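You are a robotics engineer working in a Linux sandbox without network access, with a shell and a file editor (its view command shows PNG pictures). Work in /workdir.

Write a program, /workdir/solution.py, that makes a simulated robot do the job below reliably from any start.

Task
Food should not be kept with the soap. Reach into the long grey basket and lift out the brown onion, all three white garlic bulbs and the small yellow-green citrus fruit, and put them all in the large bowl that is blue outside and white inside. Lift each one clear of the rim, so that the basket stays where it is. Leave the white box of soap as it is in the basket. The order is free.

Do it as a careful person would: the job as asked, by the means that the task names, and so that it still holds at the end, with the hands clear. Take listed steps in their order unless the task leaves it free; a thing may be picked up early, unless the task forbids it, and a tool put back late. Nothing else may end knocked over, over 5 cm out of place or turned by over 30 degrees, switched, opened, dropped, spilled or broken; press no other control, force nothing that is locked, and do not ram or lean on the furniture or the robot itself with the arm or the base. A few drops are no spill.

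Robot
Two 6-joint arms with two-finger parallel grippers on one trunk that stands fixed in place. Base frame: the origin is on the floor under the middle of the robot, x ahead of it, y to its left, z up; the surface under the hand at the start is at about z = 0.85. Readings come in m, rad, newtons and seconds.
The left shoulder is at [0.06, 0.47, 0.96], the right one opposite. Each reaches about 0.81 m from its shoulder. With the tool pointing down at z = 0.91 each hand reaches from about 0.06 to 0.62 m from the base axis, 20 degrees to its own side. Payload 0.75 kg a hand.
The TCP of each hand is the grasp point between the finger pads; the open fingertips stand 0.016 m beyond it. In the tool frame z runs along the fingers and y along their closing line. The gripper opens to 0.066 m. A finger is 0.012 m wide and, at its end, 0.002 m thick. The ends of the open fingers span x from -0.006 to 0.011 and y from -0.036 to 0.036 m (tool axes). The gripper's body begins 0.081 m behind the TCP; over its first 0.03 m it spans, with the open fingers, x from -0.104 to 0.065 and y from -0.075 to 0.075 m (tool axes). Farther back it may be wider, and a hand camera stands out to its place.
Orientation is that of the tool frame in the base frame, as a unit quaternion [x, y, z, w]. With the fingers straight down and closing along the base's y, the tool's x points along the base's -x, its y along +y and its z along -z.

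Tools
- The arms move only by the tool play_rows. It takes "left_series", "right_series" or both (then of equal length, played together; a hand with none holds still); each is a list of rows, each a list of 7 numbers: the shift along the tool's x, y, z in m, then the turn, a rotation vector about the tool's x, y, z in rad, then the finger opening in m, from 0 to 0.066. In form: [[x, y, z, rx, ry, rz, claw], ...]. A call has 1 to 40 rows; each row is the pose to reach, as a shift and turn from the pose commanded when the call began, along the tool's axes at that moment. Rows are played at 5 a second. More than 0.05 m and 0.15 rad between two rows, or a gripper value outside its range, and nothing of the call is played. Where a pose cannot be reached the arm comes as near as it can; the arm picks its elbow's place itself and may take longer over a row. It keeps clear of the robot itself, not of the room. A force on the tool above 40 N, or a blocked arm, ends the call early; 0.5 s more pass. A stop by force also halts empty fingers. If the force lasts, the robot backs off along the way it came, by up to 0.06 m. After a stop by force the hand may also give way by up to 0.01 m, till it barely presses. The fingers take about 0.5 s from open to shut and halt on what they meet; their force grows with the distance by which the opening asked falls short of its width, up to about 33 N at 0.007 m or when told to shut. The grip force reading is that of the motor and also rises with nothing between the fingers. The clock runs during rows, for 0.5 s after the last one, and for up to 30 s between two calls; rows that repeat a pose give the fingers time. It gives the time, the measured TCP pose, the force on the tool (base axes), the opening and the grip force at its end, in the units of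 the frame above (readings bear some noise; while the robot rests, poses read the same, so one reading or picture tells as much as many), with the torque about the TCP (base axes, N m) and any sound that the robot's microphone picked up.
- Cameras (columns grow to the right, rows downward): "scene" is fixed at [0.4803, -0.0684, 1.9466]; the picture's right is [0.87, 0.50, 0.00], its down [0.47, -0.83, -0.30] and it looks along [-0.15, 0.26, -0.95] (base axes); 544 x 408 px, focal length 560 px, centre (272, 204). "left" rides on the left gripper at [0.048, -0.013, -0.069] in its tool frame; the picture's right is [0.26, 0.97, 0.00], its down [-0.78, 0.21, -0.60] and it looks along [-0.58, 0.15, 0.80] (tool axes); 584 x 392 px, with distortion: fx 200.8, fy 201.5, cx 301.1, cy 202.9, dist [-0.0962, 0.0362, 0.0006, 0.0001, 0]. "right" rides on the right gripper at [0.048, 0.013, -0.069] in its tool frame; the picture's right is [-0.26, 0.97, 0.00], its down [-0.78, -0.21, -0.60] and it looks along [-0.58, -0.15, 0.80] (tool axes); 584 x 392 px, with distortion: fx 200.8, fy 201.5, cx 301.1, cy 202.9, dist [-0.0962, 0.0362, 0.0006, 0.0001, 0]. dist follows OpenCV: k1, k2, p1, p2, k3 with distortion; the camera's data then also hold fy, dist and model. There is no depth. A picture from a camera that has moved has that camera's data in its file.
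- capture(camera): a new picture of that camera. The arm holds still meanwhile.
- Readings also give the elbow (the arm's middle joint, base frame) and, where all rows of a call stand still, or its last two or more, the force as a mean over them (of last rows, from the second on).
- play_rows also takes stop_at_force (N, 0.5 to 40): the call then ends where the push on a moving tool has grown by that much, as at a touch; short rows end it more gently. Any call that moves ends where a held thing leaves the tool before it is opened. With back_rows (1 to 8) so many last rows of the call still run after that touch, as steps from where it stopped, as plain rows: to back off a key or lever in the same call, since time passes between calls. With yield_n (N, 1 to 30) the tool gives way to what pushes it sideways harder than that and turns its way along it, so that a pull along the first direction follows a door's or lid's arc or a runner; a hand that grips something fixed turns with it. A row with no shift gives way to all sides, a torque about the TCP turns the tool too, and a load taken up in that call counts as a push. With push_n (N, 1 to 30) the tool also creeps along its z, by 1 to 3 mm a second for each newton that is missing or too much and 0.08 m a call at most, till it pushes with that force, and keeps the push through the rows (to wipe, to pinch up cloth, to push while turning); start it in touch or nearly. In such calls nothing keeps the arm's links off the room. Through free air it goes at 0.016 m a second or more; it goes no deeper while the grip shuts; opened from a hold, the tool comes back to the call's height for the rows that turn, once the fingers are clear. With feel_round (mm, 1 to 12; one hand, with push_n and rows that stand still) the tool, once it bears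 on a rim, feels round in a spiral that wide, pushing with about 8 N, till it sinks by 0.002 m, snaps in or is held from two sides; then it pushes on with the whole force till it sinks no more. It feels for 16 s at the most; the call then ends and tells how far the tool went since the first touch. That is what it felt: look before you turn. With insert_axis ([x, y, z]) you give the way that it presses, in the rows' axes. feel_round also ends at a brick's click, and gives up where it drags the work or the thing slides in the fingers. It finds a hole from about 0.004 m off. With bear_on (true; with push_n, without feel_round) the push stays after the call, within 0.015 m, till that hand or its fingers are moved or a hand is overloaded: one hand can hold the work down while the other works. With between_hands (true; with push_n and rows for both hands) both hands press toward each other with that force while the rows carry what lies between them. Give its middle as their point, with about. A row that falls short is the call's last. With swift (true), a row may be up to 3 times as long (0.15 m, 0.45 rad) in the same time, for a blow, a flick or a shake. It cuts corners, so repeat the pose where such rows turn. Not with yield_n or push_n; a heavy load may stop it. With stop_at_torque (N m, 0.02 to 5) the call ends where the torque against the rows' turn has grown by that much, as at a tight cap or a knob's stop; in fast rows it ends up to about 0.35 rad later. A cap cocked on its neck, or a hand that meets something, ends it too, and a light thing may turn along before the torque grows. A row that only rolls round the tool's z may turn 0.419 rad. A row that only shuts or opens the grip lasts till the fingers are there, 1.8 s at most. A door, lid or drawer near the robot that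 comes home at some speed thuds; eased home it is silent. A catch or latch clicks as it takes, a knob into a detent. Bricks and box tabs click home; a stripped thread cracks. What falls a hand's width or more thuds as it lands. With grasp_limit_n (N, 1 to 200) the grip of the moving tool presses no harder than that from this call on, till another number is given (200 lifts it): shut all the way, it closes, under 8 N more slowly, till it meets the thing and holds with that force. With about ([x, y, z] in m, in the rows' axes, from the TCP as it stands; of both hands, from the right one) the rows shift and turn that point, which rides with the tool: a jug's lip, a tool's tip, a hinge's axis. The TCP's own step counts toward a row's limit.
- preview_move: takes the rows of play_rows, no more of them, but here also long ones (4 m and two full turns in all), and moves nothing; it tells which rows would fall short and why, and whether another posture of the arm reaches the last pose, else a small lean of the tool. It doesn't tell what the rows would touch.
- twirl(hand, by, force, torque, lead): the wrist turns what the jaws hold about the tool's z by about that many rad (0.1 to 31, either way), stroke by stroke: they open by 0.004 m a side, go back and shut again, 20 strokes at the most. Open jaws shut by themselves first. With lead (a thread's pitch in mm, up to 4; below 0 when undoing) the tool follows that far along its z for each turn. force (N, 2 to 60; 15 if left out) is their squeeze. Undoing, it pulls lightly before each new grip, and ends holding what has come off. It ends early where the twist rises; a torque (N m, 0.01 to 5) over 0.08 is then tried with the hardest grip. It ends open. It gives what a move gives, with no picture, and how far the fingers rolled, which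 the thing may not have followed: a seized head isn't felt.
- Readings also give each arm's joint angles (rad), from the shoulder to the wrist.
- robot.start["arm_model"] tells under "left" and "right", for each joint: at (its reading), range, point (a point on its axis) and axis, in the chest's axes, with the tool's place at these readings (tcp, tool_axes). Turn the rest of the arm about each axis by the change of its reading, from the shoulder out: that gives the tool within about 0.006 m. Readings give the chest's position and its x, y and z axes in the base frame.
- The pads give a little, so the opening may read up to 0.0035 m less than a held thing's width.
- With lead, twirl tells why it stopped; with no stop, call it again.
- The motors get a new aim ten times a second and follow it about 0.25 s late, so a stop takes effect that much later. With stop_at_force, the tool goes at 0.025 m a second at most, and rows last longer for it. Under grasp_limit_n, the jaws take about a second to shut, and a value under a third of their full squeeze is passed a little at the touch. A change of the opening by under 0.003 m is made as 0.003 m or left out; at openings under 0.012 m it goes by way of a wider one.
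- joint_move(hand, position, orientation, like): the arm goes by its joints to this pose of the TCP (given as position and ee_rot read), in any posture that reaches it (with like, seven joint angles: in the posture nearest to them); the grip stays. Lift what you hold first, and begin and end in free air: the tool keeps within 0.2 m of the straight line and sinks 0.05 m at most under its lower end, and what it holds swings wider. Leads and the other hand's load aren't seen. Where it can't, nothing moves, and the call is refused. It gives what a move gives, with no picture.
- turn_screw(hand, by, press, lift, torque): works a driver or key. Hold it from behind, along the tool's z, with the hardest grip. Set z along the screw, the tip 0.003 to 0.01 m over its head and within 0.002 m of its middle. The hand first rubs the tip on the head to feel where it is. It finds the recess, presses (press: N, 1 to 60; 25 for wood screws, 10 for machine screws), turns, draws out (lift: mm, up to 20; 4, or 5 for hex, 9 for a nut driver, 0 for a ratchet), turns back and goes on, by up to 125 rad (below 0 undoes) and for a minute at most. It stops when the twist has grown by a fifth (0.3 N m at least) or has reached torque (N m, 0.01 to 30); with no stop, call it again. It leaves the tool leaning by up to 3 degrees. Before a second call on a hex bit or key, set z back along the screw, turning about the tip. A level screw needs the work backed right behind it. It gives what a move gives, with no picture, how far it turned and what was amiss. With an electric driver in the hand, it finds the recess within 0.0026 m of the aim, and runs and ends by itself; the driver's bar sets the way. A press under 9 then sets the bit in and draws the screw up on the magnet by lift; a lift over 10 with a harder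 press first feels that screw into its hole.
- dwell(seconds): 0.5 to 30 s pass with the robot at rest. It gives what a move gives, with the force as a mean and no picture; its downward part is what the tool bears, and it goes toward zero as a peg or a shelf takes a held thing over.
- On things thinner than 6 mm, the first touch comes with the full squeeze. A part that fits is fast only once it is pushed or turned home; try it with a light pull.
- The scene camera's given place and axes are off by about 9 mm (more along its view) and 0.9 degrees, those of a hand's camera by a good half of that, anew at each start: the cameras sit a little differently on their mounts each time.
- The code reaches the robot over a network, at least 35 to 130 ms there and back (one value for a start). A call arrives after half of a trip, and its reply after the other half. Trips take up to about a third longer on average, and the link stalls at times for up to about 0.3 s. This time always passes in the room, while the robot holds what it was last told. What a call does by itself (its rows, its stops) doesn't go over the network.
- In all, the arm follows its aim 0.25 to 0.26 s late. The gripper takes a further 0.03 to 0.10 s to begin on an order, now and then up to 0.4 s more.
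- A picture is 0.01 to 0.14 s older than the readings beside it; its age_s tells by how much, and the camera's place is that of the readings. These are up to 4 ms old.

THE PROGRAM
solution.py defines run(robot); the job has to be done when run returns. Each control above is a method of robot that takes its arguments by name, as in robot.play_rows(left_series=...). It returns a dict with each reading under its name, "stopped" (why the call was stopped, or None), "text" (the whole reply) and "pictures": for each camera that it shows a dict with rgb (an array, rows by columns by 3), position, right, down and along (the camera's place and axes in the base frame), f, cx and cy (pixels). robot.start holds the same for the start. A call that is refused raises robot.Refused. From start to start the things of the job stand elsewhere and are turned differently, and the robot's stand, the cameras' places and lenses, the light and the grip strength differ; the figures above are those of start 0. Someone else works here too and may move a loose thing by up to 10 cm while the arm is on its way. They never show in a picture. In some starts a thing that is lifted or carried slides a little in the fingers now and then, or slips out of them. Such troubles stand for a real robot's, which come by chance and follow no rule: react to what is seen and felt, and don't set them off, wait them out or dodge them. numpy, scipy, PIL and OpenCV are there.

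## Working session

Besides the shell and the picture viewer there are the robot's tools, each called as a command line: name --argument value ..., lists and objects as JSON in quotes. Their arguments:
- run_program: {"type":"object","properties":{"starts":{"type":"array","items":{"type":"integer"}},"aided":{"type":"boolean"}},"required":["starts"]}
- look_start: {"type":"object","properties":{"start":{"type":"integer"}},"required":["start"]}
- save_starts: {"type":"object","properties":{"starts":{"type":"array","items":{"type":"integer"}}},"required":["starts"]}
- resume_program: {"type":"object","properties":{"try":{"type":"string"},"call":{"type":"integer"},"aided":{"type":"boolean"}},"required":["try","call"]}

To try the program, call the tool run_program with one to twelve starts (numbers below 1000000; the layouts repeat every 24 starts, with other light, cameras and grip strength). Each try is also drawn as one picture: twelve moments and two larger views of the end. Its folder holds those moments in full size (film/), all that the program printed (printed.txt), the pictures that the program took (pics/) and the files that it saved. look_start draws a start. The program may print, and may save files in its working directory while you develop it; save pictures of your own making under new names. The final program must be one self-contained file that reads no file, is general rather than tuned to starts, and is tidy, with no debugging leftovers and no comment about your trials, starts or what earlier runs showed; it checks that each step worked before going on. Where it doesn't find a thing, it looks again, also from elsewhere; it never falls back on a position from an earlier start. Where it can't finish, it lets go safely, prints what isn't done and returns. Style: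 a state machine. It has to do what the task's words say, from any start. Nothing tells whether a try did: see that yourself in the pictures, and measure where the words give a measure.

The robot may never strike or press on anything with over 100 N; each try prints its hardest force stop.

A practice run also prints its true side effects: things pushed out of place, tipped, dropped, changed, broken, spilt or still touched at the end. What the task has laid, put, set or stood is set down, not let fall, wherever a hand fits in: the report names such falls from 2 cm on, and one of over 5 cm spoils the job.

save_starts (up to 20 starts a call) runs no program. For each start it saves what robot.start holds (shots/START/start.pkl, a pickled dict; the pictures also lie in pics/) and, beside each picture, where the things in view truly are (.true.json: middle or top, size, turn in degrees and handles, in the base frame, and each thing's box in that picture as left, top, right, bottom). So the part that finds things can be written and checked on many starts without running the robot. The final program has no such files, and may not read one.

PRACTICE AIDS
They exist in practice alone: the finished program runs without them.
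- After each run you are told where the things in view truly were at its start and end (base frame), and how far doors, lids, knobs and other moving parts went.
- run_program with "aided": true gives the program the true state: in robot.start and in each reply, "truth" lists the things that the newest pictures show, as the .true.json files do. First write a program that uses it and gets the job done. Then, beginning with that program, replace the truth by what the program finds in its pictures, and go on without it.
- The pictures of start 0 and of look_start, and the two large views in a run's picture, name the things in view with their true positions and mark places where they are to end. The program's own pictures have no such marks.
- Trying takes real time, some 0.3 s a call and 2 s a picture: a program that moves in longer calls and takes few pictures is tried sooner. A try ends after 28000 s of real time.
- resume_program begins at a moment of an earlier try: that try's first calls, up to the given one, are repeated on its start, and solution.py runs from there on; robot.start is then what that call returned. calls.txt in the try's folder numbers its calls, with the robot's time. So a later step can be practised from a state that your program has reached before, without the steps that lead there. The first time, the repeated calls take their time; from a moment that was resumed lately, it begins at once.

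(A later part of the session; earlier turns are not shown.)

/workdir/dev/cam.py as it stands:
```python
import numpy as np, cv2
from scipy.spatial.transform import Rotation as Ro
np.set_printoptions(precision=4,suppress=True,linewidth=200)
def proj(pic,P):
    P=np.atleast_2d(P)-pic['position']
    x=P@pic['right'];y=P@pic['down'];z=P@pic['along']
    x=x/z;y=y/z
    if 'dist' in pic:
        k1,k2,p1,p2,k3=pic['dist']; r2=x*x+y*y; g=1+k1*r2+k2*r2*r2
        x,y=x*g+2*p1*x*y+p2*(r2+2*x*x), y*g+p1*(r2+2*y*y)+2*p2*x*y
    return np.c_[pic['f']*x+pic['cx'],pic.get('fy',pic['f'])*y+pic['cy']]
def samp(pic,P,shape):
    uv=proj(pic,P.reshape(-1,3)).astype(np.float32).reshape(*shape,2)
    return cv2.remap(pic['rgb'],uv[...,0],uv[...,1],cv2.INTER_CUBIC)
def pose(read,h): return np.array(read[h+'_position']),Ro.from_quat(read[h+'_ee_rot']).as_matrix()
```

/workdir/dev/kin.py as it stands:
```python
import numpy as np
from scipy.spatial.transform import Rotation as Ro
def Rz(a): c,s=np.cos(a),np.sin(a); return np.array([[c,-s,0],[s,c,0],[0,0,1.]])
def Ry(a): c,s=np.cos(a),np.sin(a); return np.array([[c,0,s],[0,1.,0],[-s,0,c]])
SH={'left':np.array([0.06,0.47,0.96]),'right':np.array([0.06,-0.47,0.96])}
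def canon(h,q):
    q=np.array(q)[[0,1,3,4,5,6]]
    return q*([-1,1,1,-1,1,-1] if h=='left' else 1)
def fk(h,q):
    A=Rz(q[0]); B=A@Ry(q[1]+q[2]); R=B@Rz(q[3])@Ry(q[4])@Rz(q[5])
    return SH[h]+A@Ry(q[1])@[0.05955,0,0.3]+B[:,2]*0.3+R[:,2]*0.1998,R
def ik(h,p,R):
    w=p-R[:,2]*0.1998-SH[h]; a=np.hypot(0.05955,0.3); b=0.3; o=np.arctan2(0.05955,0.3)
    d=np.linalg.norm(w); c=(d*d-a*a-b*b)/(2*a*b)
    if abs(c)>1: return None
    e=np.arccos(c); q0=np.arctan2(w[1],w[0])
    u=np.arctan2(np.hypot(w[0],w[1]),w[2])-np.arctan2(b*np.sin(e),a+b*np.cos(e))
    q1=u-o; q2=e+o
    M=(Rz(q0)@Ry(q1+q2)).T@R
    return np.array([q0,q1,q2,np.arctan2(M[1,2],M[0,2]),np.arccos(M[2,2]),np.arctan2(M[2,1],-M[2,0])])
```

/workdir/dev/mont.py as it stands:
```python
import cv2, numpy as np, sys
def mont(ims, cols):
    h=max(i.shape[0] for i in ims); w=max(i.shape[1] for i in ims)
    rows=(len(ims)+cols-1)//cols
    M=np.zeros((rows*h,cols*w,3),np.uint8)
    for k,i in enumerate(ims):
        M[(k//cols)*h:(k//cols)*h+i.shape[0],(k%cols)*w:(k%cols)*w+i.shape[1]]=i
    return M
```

```bash
cd /workdir; python3 - <<'E'
import sys; sys.path.insert(0,'dev')
from mont import *
from kin import *
import pickle
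np.set_printoptions(precision=1,suppress=True,linewidth=200)
D=pickle.load(open('runs/006_start1/data.pkl','rb'))
prev=D[0]
for d in D[:34]+D[-3:]:
    print('dq_cmd',(d[0]-prev[0])*1000,'lag',(d[0]-d[1])*1000,'err',(d[3][0]-d[2][0])*1000,'fk',(fk('left',d[1])[0]-d[3][0])*1000, round(d[5]-prev[5],1))
    prev=d
L=pickle.load(open('runs/006_start1/log.pkl','rb'))
ims=[]
for k in (0,1,2,3,4,6,8,9,10,11,12,13):
    l=L[k]
    im=l['pic']['rgb'][:,:,::-1].copy()
    cv2.putText(im,str(k),(5,25),0,0.9,(0,255,255),2)
    ims.append(im)
cv2.imwrite('view/a.png',mont(ims,3))
E
```

```text
dq_cmd [0. 0. 0. 0. 0. 0.] lag [-5.5 -2.   0.3  3.1 -9.6 -8.8] err [ 0.1  2.  -1.1] fk [-0.2  0.2  0.3] 0.0
dq_cmd [ -44.8   18.   169.   -12.7 -277.3  -47.8] lag [-3.3 -5.   5.3 -0.6 -8.9 -7.6] err [ 1.2  1.5 -0.8] fk [-0.2 -0.4  0.2] 1.5
dq_cmd [  0.    0.    0.    0.    0.  785.4] lag [ 1.7 -6.   0.3 -2.6 -3.9  9.8] err [-0.4  0.1 -2.3] fk [ 0.1  0.  -0.1] 2.4
dq_cmd [  -3.   -53.7   78.1    7.1 -111.5  779.7] lag [  3.7 -31.7  -3.5  -0.5  -3.4   4.4] err [ -0.4  -1.1 -14.7] fk [-0.4 -0.1  0.5] 2.3
dq_cmd [    3.     53.7   -78.1    -7.1   111.5 -2350.5] lag [ 1.7 -5.  -8.7 -0.6 -3.9 -6. ] err [-2.   1.5 -4.7] fk [-0.1 -0.  -0.3] 4.9
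dq_cmd [ 206.3 -129.1  152.6  -37.5  -21.9 1000. ] lag [  2.  -29.1   0.9  -0.1  -7.8   4.9] err [ -0.1  -1.  -10.3] fk [-0.   0.2 -0.3] 2.4
dq_cmd [   0.    36.5  129.7   -1.9 -166.1    4.9] lag [ 2.  -1.7  2.6 -2.  -4.9  7.8] err [-0.6 -0.2  0.5] fk [ 0.2  0.  -0.5] 1.3
dq_cmd [-303.4  243.2 -383.4   90.5  -31.3 -335.3] lag [ -6.4  -4.5 -10.8   8.5  -1.2 -13.5] err [-0.5  3.2 -5.9] fk [ 0.2 -0.1 -0.3] 2.1
dq_cmd [   0.    40.1  114.9    6.8 -154.7  -12.3] lag [ -3.4  -6.3   7.1   8.3  -5.9 -11.7] err [ 0.7 -0.3 -0.8] fk [ 0.1 -0.1 -0.2] 1.4
dq_cmd [154.6 -93.8  30.4 -68.3 232.7 187.6] lag [  5.2 -42.1   7.4   1.   -3.3   0.8] err [  0.   -2.8 -16.1] fk [-0.5 -0.1  0.4] 1.5
dq_cmd [-57.3 -84.8 -13.5  10.5  98.6 -59.8] lag [ -5.1 -42.9  -4.1   6.5   0.4 -10.9] err [  1.4  -0.2 -18.8] fk [-0.2  0.1 -0. ] 1.1
dq_cmd [0. 0. 0. 0. 0. 0.] lag [ -3.1 -40.9  -3.1   4.5  -0.6 -10.9] err [  1.2  -0.4 -18. ] fk [-0.4  0.   0.3] 1.6
dq_cmd [-2.2  3.5 -3.8  0.4  0.3 -2.3] lag [ -4.4 -37.4  -6.9   4.9  -0.3 -10.3] err [  0.4   0.4 -17.5] fk [ 0.1  0.4 -0. ] 0.8
dq_cmd [ 13.3   1.5   9.4  -2.4 -11.1  13.8] lag [  2.9 -35.9   2.6   2.5 -10.4  -1.5] err [ -0.7  -1.  -14.1] fk [-0.5 -0.2 -0.1] 0.8
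dq_cmd [-39.  -13.2  17.2   7.2  -3.5 -40.9] lag [ -5.  -37.1   0.8   6.7  -6.9 -11.4] err [  1.    0.2 -14.9] fk [-0.2  0.1 -0.1] 0.9
dq_cmd [-10.2  -9.4  26.2   2.  -16.6 -11. ] lag [ -3.2 -36.5   3.    4.7  -7.5 -10.4] err [  0.5  -0.1 -14.1] fk [ 0.2 -0.1  0.2] 0.8
dq_cmd [ 0.2  3.1 -1.7 -0.  -1.4  0.2] lag [ -1.  -33.4  -0.7   4.7  -5.9  -8.2] err [ -0.2   0.1 -13.5] fk [-0.3 -0.3 -0.3] 0.8
dq_cmd [ 34.7 -13.8  19.9  -6.4  -6.7  36.4] lag [  3.7 -38.2   2.2   0.3  -5.6  -1.8] err [ -0.4  -1.6 -15. ] fk [-0.3 -0.   0.4] 0.8
dq_cmd [  5.4  18.  -28.   -1.   10.    5.8] lag [  2.1 -18.1 -17.8   1.2   3.4  -3. ] err [ -3.    1.6 -12.5] fk [-0.   0.2 -0.5] 0.8
dq_cmd [ 5.5  8.1 -3.5 -1.  -4.6  5.7] lag [  0.6 -10.1 -10.3   1.2  -1.3  -3.2] err [-2.1  1.5 -7.7] fk [0.1 0.1 0.2] 0.8
dq_cmd [-28.5  -9.7   2.5   5.3   7.6 -29.9] lag [ -6.9 -19.8  -5.9   5.5   0.4 -13.1] err [  0.7   1.7 -10.2] fk [ 0.2 -0.   0.3] 0.8
dq_cmd [-3.2 -2.6  4.5  0.6 -1.9 -3.4] lag [ -5.2 -22.4  -1.4   6.1  -1.5 -10.6] err [ 0.7  0.6 -9.6] fk [ 0.2 -0.1  0.1] 0.8
dq_cmd [0. 0. 0. 0. 0. 0.] lag [ -3.2 -22.4  -3.4   6.1  -1.5 -10.6] err [ 0.5  0.6 -9.7] fk [-0.5 -0.2 -0.4] 1.6
dq_cmd [ 9.3  3.5 -8.6 -1.7  4.9  9.8] lag [  1.1 -18.8 -12.    4.3   0.4  -2.7] err [ -2.    1.  -11.2] fk [-0.4 -0.1 -0.3] 0.9
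dq_cmd [-12.9 -13.1  -9.9   2.2  23.3 -13.2] lag [ -6.8 -32.  -11.9   6.6   0.7 -12.9] err [  0.6   2.1 -16.4] fk [-0.4 -0.1 -0.2] 0.8
dq_cmd [  8.2  20.7 -35.6  -1.6  14.8   8.8] lag [ -0.6 -10.3 -14.5   5.    1.5  -5. ] err [-1.7  1.5 -8.9] fk [-0.7  0.1 -0. ] 0.8
dq_cmd [16.1  2.5  1.6 -2.9 -4.4 16.8] lag [  1.6  -7.8 -10.9   2.1  -2.9  -2.3] err [-2.2  1.3 -6.2] fk [-0.5  0.1 -0.6] 0.8
dq_cmd [ 20.8 -50.9   3.3  -3.9  47.4  22.1] lag [  3.4 -38.7  -5.6   1.2   1.5   0.8] err [ -0.1  -1.9 -16.8] fk [-0.  -0.2 -0.3] 0.8
dq_cmd [ 14.7  11.4   0.9  -2.6 -12.4  15.1] lag [  4.1 -24.2  -4.7   0.5  -9.9   2. ] err [ -2.3  -0.5 -11.5] fk [-0.   0.5  0.1] 0.8
dq_cmd [-14.   -1.7  10.8   2.5  -9.  -14.5] lag [ -2.9 -25.9   1.1   3.1  -8.   -9.6] err [  0.7   0.2 -10.6] fk [-0.1 -0.   0.4] 0.8
dq_cmd [-23.3 -31.7  37.2   4.2  -5.3 -24.2] lag [ -5.2 -34.5   1.3   5.3  -6.3 -10.8] err [  1.2  -0.1 -12.7] fk [ 0.2 -0.1 -0.4] 0.8
dq_cmd [ -1.1  28.1 -13.1   0.3 -14.9  -1.4] lag [ -4.3  -4.5 -13.9   5.6  -4.2 -11.2] err [-2.3  3.  -6.8] fk [0.2 0.4 0.3] 0.8
dq_cmd [ -7.8  11.9 -22.4   1.4  10.5  -8. ] lag [ -3.1  -1.5 -15.2   5.    1.4 -10.2] err [-1.9  2.9 -5.2] fk [-0.1 -0.3 -0.4] 0.9
dq_cmd [0. 0. 0. 0. 0. 0.] lag [ -3.1  -3.5 -13.2   5.    1.4 -10.2] err [-1.6  2.4 -5.2] fk [ 0.  -0.2 -0.6] 1.6
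dq_cmd [ 271.1  281.2 -424.4  -14.  -119.2  865.2] lag [  2.   -5.3 -13.6  -2.   -5.8   7. ] err [-3.3  0.4 -8. ] fk [ 0.3  0.7 -0.5] 19.2
dq_cmd [  -0.   103.8   34.4    0.  -225.5   -0. ] lag [ 2.  -7.5  1.8 -3.  -6.3  5. ] err [-0.8 -0.3 -3.7] fk [ 0.  -0.  -0.5] 1.5
dq_cmd [  0.   54.   14.4   0.  -68.4  -0. ] lag [ 2.  -7.5  0.2 -3.  -2.7  5. ] err [-0.6 -0.3 -4.5] fk [-0.1 -0.1 -0. ] 1.4
```

View /workdir/view/a.png

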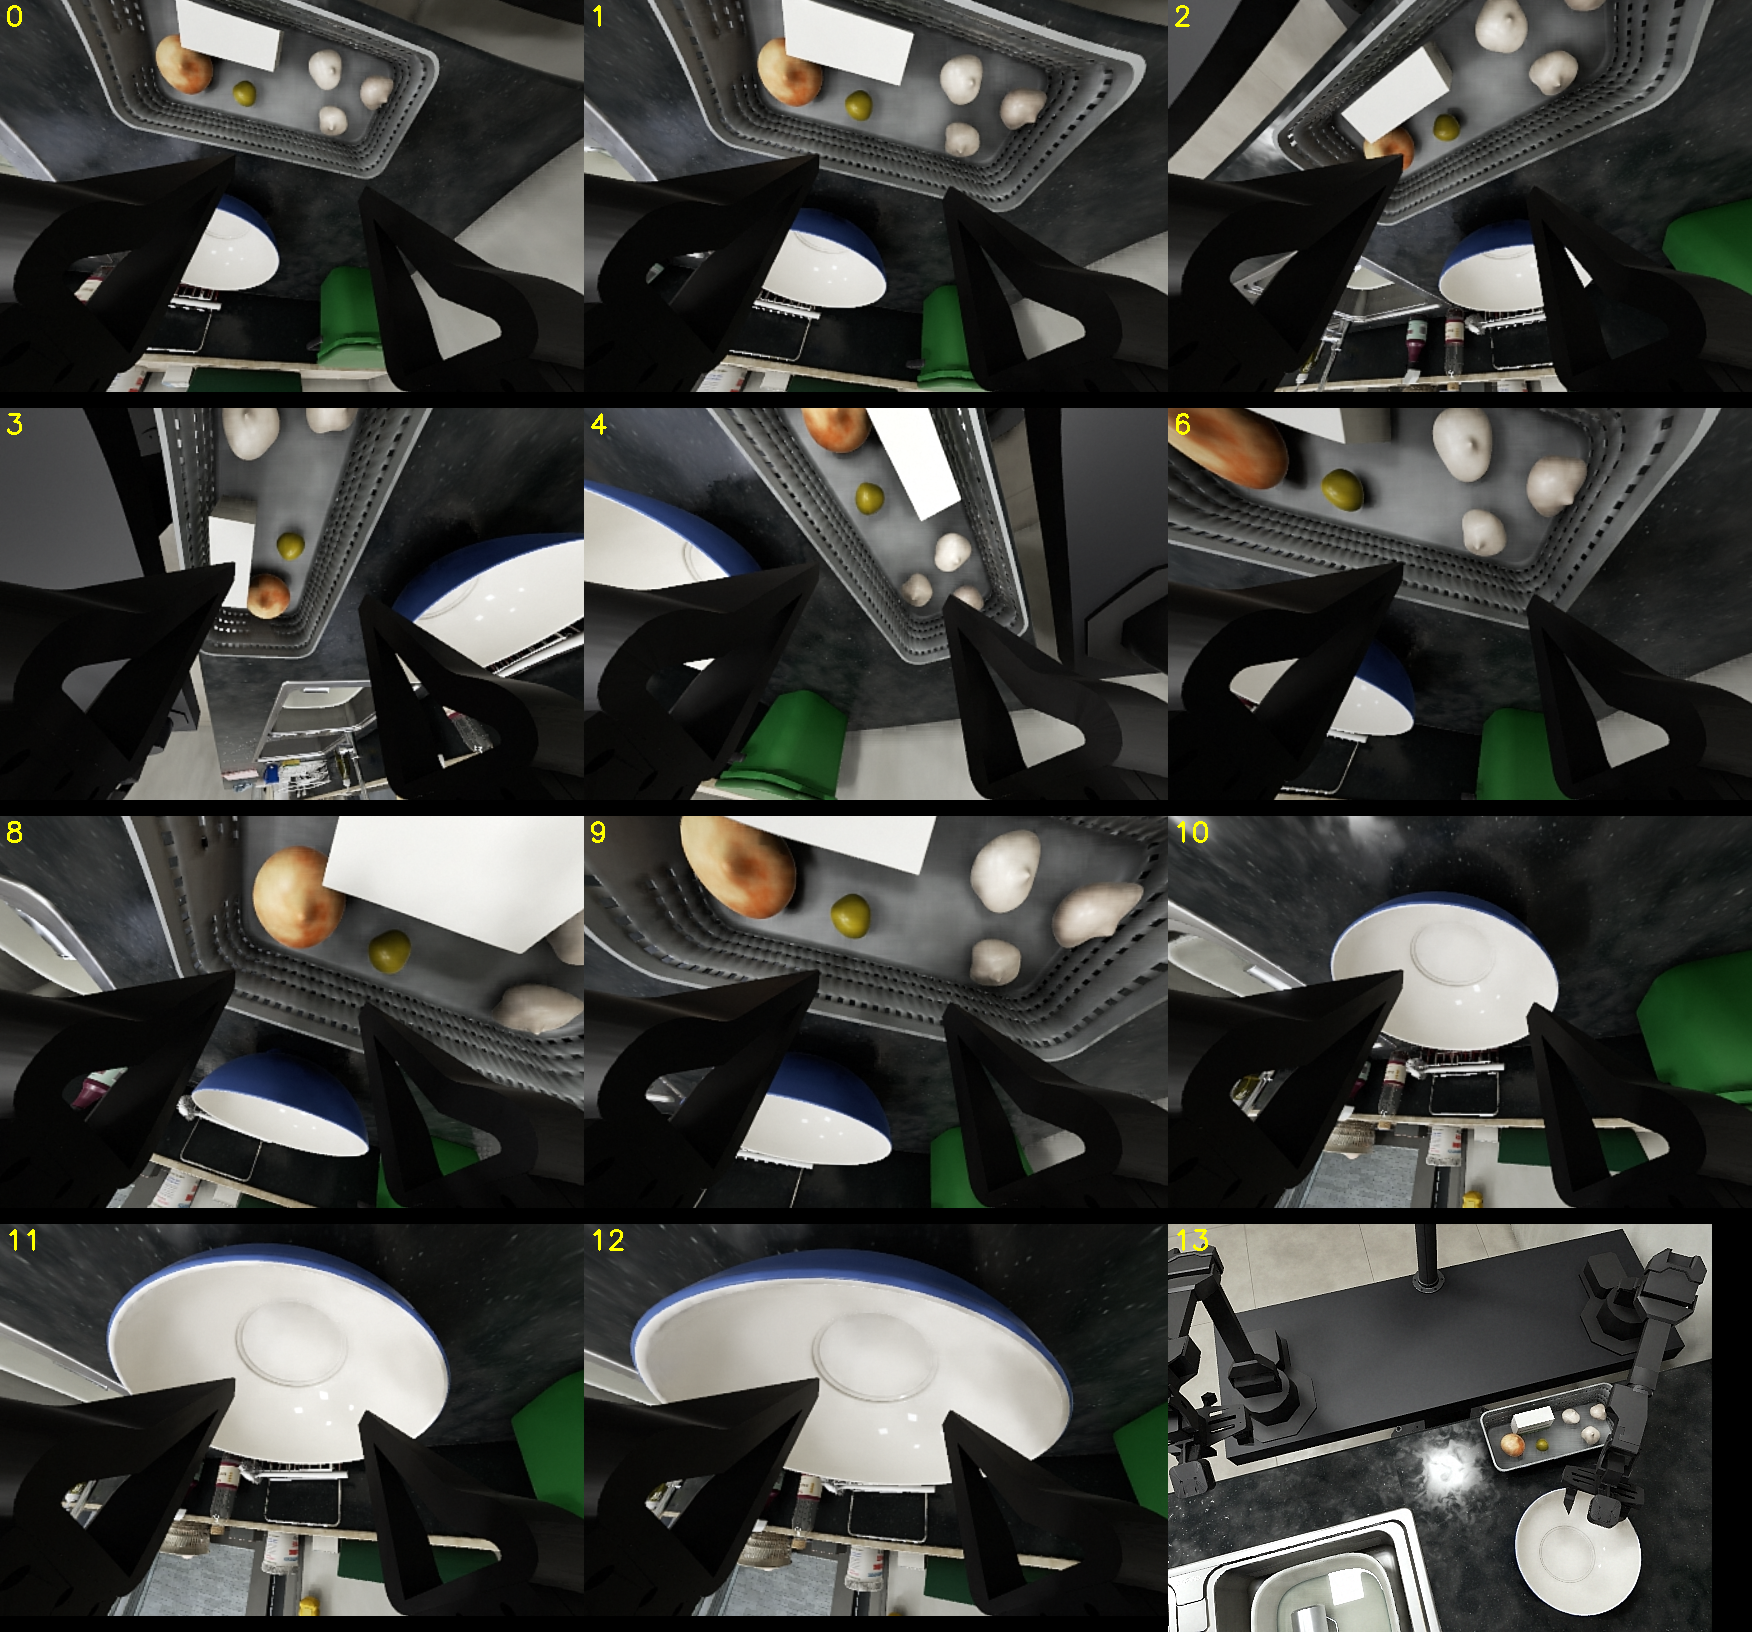

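```bash
cd /workdir; cat > dev/truepose.py <<'E'
from cam import *
from scipy.optimize import least_squares
def moved(pic,d):
    R=Ro.from_rotvec(d[3:]).as_matrix(); o=dict(pic)
    o['position']=pic['position']+d[:3]
    for k in('right','down','along'): o[k]=R@pic[k]
    return o
n=300;i=np.arange(n)+.5;ph=np.arccos(1-2*i/n);th=np.pi*(1+5**.5)*i
SP=np.c_[np.cos(th)*np.sin(ph),np.sin(th)*np.sin(ph),np.cos(ph)]
def shape(o):
    c=np.array(o['centre']);s=np.array(o['size'])/2;n=o['name']
    if 'soap' in n:
        return c+np.array([[a,b,d] for a in(-1,1) for b in(-1,1) for d in(-1,1)])*s@Ro.from_euler('z',o['yaw'],degrees=True).as_matrix().T
    if n in('onion','calamansi','garlic bulb'): return c+SP*s[0]*0.95
    if n=='serving bowl':
        a=np.linspace(0,6.283,90); return np.concatenate([c+np.c_[r*np.cos(a),r*np.sin(a),0*a+z] for r,z in((0.124,0.049),(0.05,-0.05))])
def truepose(pic,truth,verbose=False):
    obs=[]
    for o in truth:
        if 'box' in o and 'centre' in o and shape(o) is not None:
            b=np.array(o['box'],float)
            ok=np.array([b[0]>0,b[1]>0,b[2]<584,b[3]<392])&(b[2]>0)&(b[3]>0)&(b[0]<584)&(b[1]<392)&(np.abs(b).max()<700)
            if 'bowl' in o['name']: ok[1]=False
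            obs.append((shape(o),b,ok,1 if o['name'] in('laundry soap box','serving bowl') else .5))
    def res(d):
        p=moved(pic,d);r=[d[:3]/0.03,d[3:]/0.2]
        for P,b,ok,w in obs:
            uv=proj(p,P);r.append(w*(np.r_[uv.min(0),uv.max(0)]-b)[ok])
        return np.concatenate(r)
    s=least_squares(res,np.zeros(6),loss='soft_l1',x_scale=0.01)
    return s.x,np.sqrt(np.mean(s.fun**2)),len(s.fun)-6
E
python3 - <<'E'
import sys; sys.path.insert(0,'dev')
from truepose import *
import pickle,json
np.set_printoptions(precision=1,suppress=True,linewidth=200)
def show(tag,pic,truth,read,h='left'):
    d,e,n=truepose(pic,truth)
    p,R=pose(read,h); Q=Ro.from_rotvec(d[3:]).as_matrix()
    tcp=pic['position']+d[:3]+Q@(p-pic['position'])
    print(tag,'cam',d[:3]*1000,'rot',np.degrees(d[3:]),'tcp',(tcp-p)*1000,'tool tcp',R.T@(tcp-p)*1000,'toolrot',np.degrees(R.T@d[3:]),round(e,2),n)
for s in (1,3):
    L=pickle.load(open(f'runs/006_start{s}/log.pkl','rb'))
    for k,l in enumerate(L[:10]): show(f'{s}.{k}',l['pic'],l['reply']['truth'],l['read'])
for s in (1,3,4,7,8,9,13,17,18,19,20,21,22,25,27,28):
    st=pickle.load(open(f'shots/{s}/start.pkl','rb'))
    show(s,st['pictures']['left'],json.load(open(f'shots/{s}/pics/000_left.true.json'))['things'],st)
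E
```

```text
1.0 cam [0. 0. 0.] rot [0. 0. 0.] tcp [0. 0. 0.] tool tcp [0. 0. 0.] toolrot [0. 0. 0.] 0.0 0
1.1 cam [0. 0. 0.] rot [0. 0. 0.] tcp [0. 0. 0.] tool tcp [0. 0. 0.] toolrot [0. 0. 0.] 0.0 0
1.2 cam [0. 0. 0.] rot [0. 0. 0.] tcp [0. 0. 0.] tool tcp [0. 0. 0.] toolrot [0. 0. 0.] 0.0 0
1.3 cam [0. 0. 0.] rot [0. 0. 0.] tcp [0. 0. 0.] tool tcp [0. 0. 0.] toolrot [0. 0. 0.] 0.0 0
1.4 cam [0. 0. 0.] rot [0. 0. 0.] tcp [0. 0. 0.] tool tcp [0. 0. 0.] toolrot [0. 0. 0.] 0.0 0
1.5 cam [0. 0. 0.] rot [0. 0. 0.] tcp [0. 0. 0.] tool tcp [0. 0. 0.] toolrot [0. 0. 0.] 0.0 0
1.6 cam [0. 0. 0.] rot [0. 0. 0.] tcp [0. 0. 0.] tool tcp [0. 0. 0.] toolrot [0. 0. 0.] 0.0 0
1.7 cam [0. 0. 0.] rot [0. 0. 0.] tcp [0. 0. 0.] tool tcp [0. 0. 0.] toolrot [0. 0. 0.] 0.0 0
1.8 cam [0. 0. 0.] rot [0. 0. 0.] tcp [0. 0. 0.] tool tcp [0. 0. 0.] toolrot [0. 0. 0.] 0.0 0
1.9 cam [0. 0. 0.] rot [0. 0. 0.] tcp [0. 0. 0.] tool tcp [0. 0. 0.] toolrot [0. 0. 0.] 0.0 0
3.0 cam [0. 0. 0.] rot [0. 0. 0.] tcp [0. 0. 0.] tool tcp [0. 0. 0.] toolrot [0. 0. 0.] 0.0 0
3.1 cam [0. 0. 0.] rot [0. 0. 0.] tcp [0. 0. 0.] tool tcp [0. 0. 0.] toolrot [0. 0. 0.] 0.0 0
3.2 cam [0. 0. 0.] rot [0. 0. 0.] tcp [0. 0. 0.] tool tcp [0. 0. 0.] toolrot [0. 0. 0.] 0.0 0
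3.3 cam [0. 0. 0.] rot [0. 0. 0.] tcp [0. 0. 0.] tool tcp [0. 0. 0.] toolrot [0. 0. 0.] 0.0 0
3.4 cam [0. 0. 0.] rot [0. 0. 0.] tcp [0. 0. 0.] tool tcp [0. 0. 0.] toolrot [0. 0. 0.] 0.0 0
3.5 cam [0. 0. 0.] rot [0. 0. 0.] tcp [0. 0. 0.] tool tcp [0. 0. 0.] toolrot [0. 0. 0.] 0.0 0
3.6 cam [0. 0. 0.] rot [0. 0. 0.] tcp [0. 0. 0.] tool tcp [0. 0. 0.] toolrot [0. 0. 0.] 0.0 0
3.7 cam [0. 0. 0.] rot [0. 0. 0.] tcp [0. 0. 0.] tool tcp [0. 0. 0.] toolrot [0. 0. 0.] 0.0 0
3.8 cam [0. 0. 0.] rot [0. 0. 0.] tcp [0. 0. 0.] tool tcp [0. 0. 0.] toolrot [0. 0. 0.] 0.0 0
3.9 cam [0. 0. 0.] rot [0. 0. 0.] tcp [0. 0. 0.] tool tcp [0. 0. 0.] toolrot [0. 0. 0.] 0.0 0
1 cam [-5.5 13.6 -6.8] rot [ 1.1 -0.9 -0.8] tcp [-4.2 14.3 -5.7] tool tcp [ 4.2 14.2  5.8] toolrot [-1.1 -0.9  0.7] 2.37 26
3 cam [  5.9  12.7 -11.7] rot [ 0.6 -3.1 -1.4] tcp [ 9.9 12.3 -8.9] tool tcp [-10.   12.3   8.8] toolrot [-0.7 -3.1  1.3] 1.14 26
4 cam [ 0.2  2.8 -9.8] rot [-4.1 -0.2  1. ] tcp [  0.3  -1.4 -10.5] tool tcp [-0.4 -1.5 10.4] toolrot [ 4.1 -0.2 -1. ] 3.38 27
7 cam [-7.5  0.7 -8.4] rot [ 1.  -4.7 -2.8] tcp [-1.5 -0.7 -4. ] tool tcp [ 1.5 -0.7  4. ] toolrot [-1.  -4.7  2.8] 0.78 20
8 cam [-4.5  5.6 -0.1] rot [-0.5  0.5  1. ] tcp [-5.4  5.9 -0.7] tool tcp [5.4 5.9 0.7] toolrot [ 0.5  0.5 -1. ] 2.65 27
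9 cam [ 3.8  3.4 -0.6] rot [-0.2 -1.2 -4.8] tcp [ 6.2 -0.9  0.3] tool tcp [-6.2 -0.9 -0.4] toolrot [ 0.2 -1.2  4.8] 0.67 23
13 cam [ 0.  15.5 -8.1] rot [-2.4 -0.4 -2.6] tcp [ 1.  10.4 -8.3] tool tcp [-1.1 10.3  8.4] toolrot [ 2.4 -0.4  2.6] 3.83 27
17 cam [14.8 11.  -9.8] rot [ 0.9  0.8 -1.6] tcp [ 14.2  10.9 -10.2] tool tcp [-14.3  10.8  10.2] toolrot [-0.9  0.7  1.6] 4.7 27
18 cam [ -5.1   0.6 -16.3] rot [-2.  -5.5  3.1] tcp [  0.6   0.9 -12. ] tool tcp [-0.6  0.8 12. ] toolrot [ 2.1 -5.4 -3.2] 5.01 27
19 cam [-11.8 -12.1  -9.3] rot [-0.3 -0.7  3.6] tcp [-11.8  -9.5  -8.8] tool tcp [11.7 -9.6  8.8] toolrot [ 0.3 -0.7 -3.6] 0.58 24
20 cam [ -4.6  11.4 -12.9] rot [-3.9 -3.  -0.3] tcp [ -1.    6.5 -11. ] tool tcp [ 0.9  6.4 11.1] toolrot [ 3.9 -3.   0.3] 5.25 27
21 cam [ 3.4  6.3 -6.3] rot [-1.2 -0.8 -0.7] tcp [ 4.6  4.4 -5.9] tool tcp [-4.6  4.3  5.9] toolrot [ 1.2 -0.8  0.7] 0.79 26
22 cam [  8.9   7.1 -11.4] rot [ 2.6 -2.  -0.9] tcp [11.5  9.5 -9.1] tool tcp [-11.6   9.4   9.1] toolrot [-2.6 -2.   0.9] 2.34 27
25 cam [-9.  -4.5 -3.3] rot [ 3.9 -1.9  1. ] tcp [-6.9  1.  -0.6] tool tcp [6.9 1.  0.7] toolrot [-3.9 -1.9 -1. ] 0.6 24
27 cam [ -1.8   9.8 -17.6] rot [-0.7 -4.5 -0.9] tcp [  3.7   8.2 -13.8] tool tcp [-3.7  8.1 13.8] toolrot [ 0.7 -4.5  0.8] 9.47 27
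28 cam [-16.9 -10.3  -7.1] rot [-0.6 -3.   1.7] tcp [-13.7  -9.6  -4.7] tool tcp [13.7 -9.6  4.7] toolrot [ 0.6 -2.9 -1.7] 0.49 24
```

```bash
cd /workdir; python3 - <<'E'
import pickle,json
L=pickle.load(open(f'runs/006_start1/log.pkl','rb'))
print(L[1]['reply']['truth'][:3])
E
ls runs/006_start1/pics | head -12
```

```text
[{'name': 'onion', 'centre': [0.336, 0.07, 0.88], 'size': [0.058, 0.058, 0.055], 'yaw': -93.0, 'tilt': 17, 'foot_top_z': [0.843, 0.918]}, {'name': 'serving bowl', 'top': [0.601, 0.107, 0.858], 'size': [0.088, 0.088], 'yaw': -26.0}, {'name': 'garlic bulb', 'centre': [0.309, 0.297, 0.869], 'size': [0.042, 0.042, 0.038], 'yaw': 1.0, 'tilt': 35, 'foot_top_z': [0.837, 0.9]}]
000_left.json
000_left.png
000_right.json
000_right.png
000_scene.json
000_scene.png
002_left.json
002_left.png
004_left.json
004_left.png
006_left.json
006_left.png
```

```bash
cd /workdir; python3 - <<'E'
import sys; sys.path.insert(0,'dev')
from mont import *
import pickle,json
np.set_printoptions(precision=2,suppress=True,linewidth=200)
acc={}
tiles=[]
for cam in ('scene','left'):
  for s in range(40):
    st=pickle.load(open(f'shots/{s}/start.pkl','rb')); im=st['pictures'][cam]['rgb'].astype(float)+8
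    L=np.log(im); a=L[...,0]-L[...,1]; b=L[...,2]-L[...,1]; g=im.mean(2)
    m=(g>60)&(g<235); a0=np.median(a[m]); b0=np.median(b[m])
    acc.setdefault((cam,'cast'),[]).append([a0,b0,np.median(g)])
    for o in json.load(open(f'shots/{s}/pics/000_{cam}.true.json'))['things']:
        if 'box' not in o: continue
        x0,y0,x1,y1=o['box']
        if x0<0 or y0<0 or x1>584 or y1>(150 if cam=='left' else 408): continue
        u,v=(x0+x1)//2,(y0+y1)//2; r=max(1,min(x1-x0,y1-y0)//4) if 'basket' not in o['name'] and 'soap' not in o['name'] else 3
        w=np.s_[v-r:v+r+1,u-r:u+r+1]
        acc.setdefault((cam,o['name']),[]).append([np.median(a[w])-a0,np.median(b[w])-b0,np.median(g[w])-8])
        if 'basket' in o['name'] and cam=='scene' and s%2==0 and s>=16: tiles.append(cv2.resize(st['pictures'][cam]['rgb'][max(v-80,0):v+80,u-90:u+90,::-1],None,fx=2,fy=2,interpolation=cv2.INTER_CUBIC))
for k,v in acc.items(): print(k,len(v),*np.percentile(v,[0,10,50,90,100],axis=0).T)
cv2.imwrite('view/a.png',mont(tiles,4))
E
```

```text
('scene', 'cast') 40 [-0.05 -0.03  0.    0.06  0.11] [-0.08 -0.06 -0.03  0.    0.01] [50.   59.03 72.67 82.67 87.33]
('scene', 'onion') 40 [0.09 0.11 0.14 0.29 0.34] [-0.43 -0.37 -0.26 -0.22 -0.17] [125.67 152.03 185.   200.1  211.  ]
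('scene', 'garlic bulb') 120 [-0.01  0.02  0.04  0.06  0.08] [-0.09 -0.07 -0.04 -0.02  0.  ] [123.33 163.73 194.83 220.33 241.67]
('scene', 'calamansi') 40 [0.08 0.09 0.1  0.11 0.12] [-1.22 -1.18 -1.07 -0.99 -0.98] [ 88.67  99.63 110.   123.77 126.67]
('scene', 'grey basket') 40 [-0.05 -0.03 -0.02 -0.01  0.  ] [-0.05 -0.01  0.    0.01  0.02] [ 55.    86.07 112.   131.2  136.33]
('scene', 'laundry soap box') 40 [-0.05 -0.01  0.    0.01  0.02] [-0.01 -0.01  0.01  0.02  0.04] [190.67 223.47 235.33 251.27 255.  ]
('scene', 'serving bowl') 15 [-0.    0.    0.01  0.01  0.01] [-0.02 -0.01 -0.    0.01  0.01] [179.67 211.4  225.   236.73 241.  ]
('left', 'cast') 40 [-0.14 -0.02  0.01  0.04  0.07] [-0.1  -0.08 -0.06 -0.03  0.03] [36.67 38.97 46.5  50.67 55.33]
('left', 'garlic bulb') 84 [0.01 0.02 0.03 0.05 0.06] [-0.06 -0.03 -0.01  0.    0.01] [ 85.67 166.87 184.83 212.23 234.67]
('left', 'calamansi') 29 [0.11 0.11 0.12 0.12 0.12] [-1.29 -1.27 -1.22 -1.15 -1.07] [ 70.33  76.2   88.33  99.07 109.  ]
('left', 'onion') 32 [-0.01  0.18  0.3   0.35  0.38] [-0.44 -0.43 -0.39 -0.28  0.03] [ 96.33 104.1  123.17 151.97 248.  ]
('left', 'laundry soap box') 28 [-0.04 -0.01 -0.    0.    0.02] [-0.03  0.03  0.04  0.05  0.06] [ 69.67 202.67 227.33 250.87 254.67]
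```

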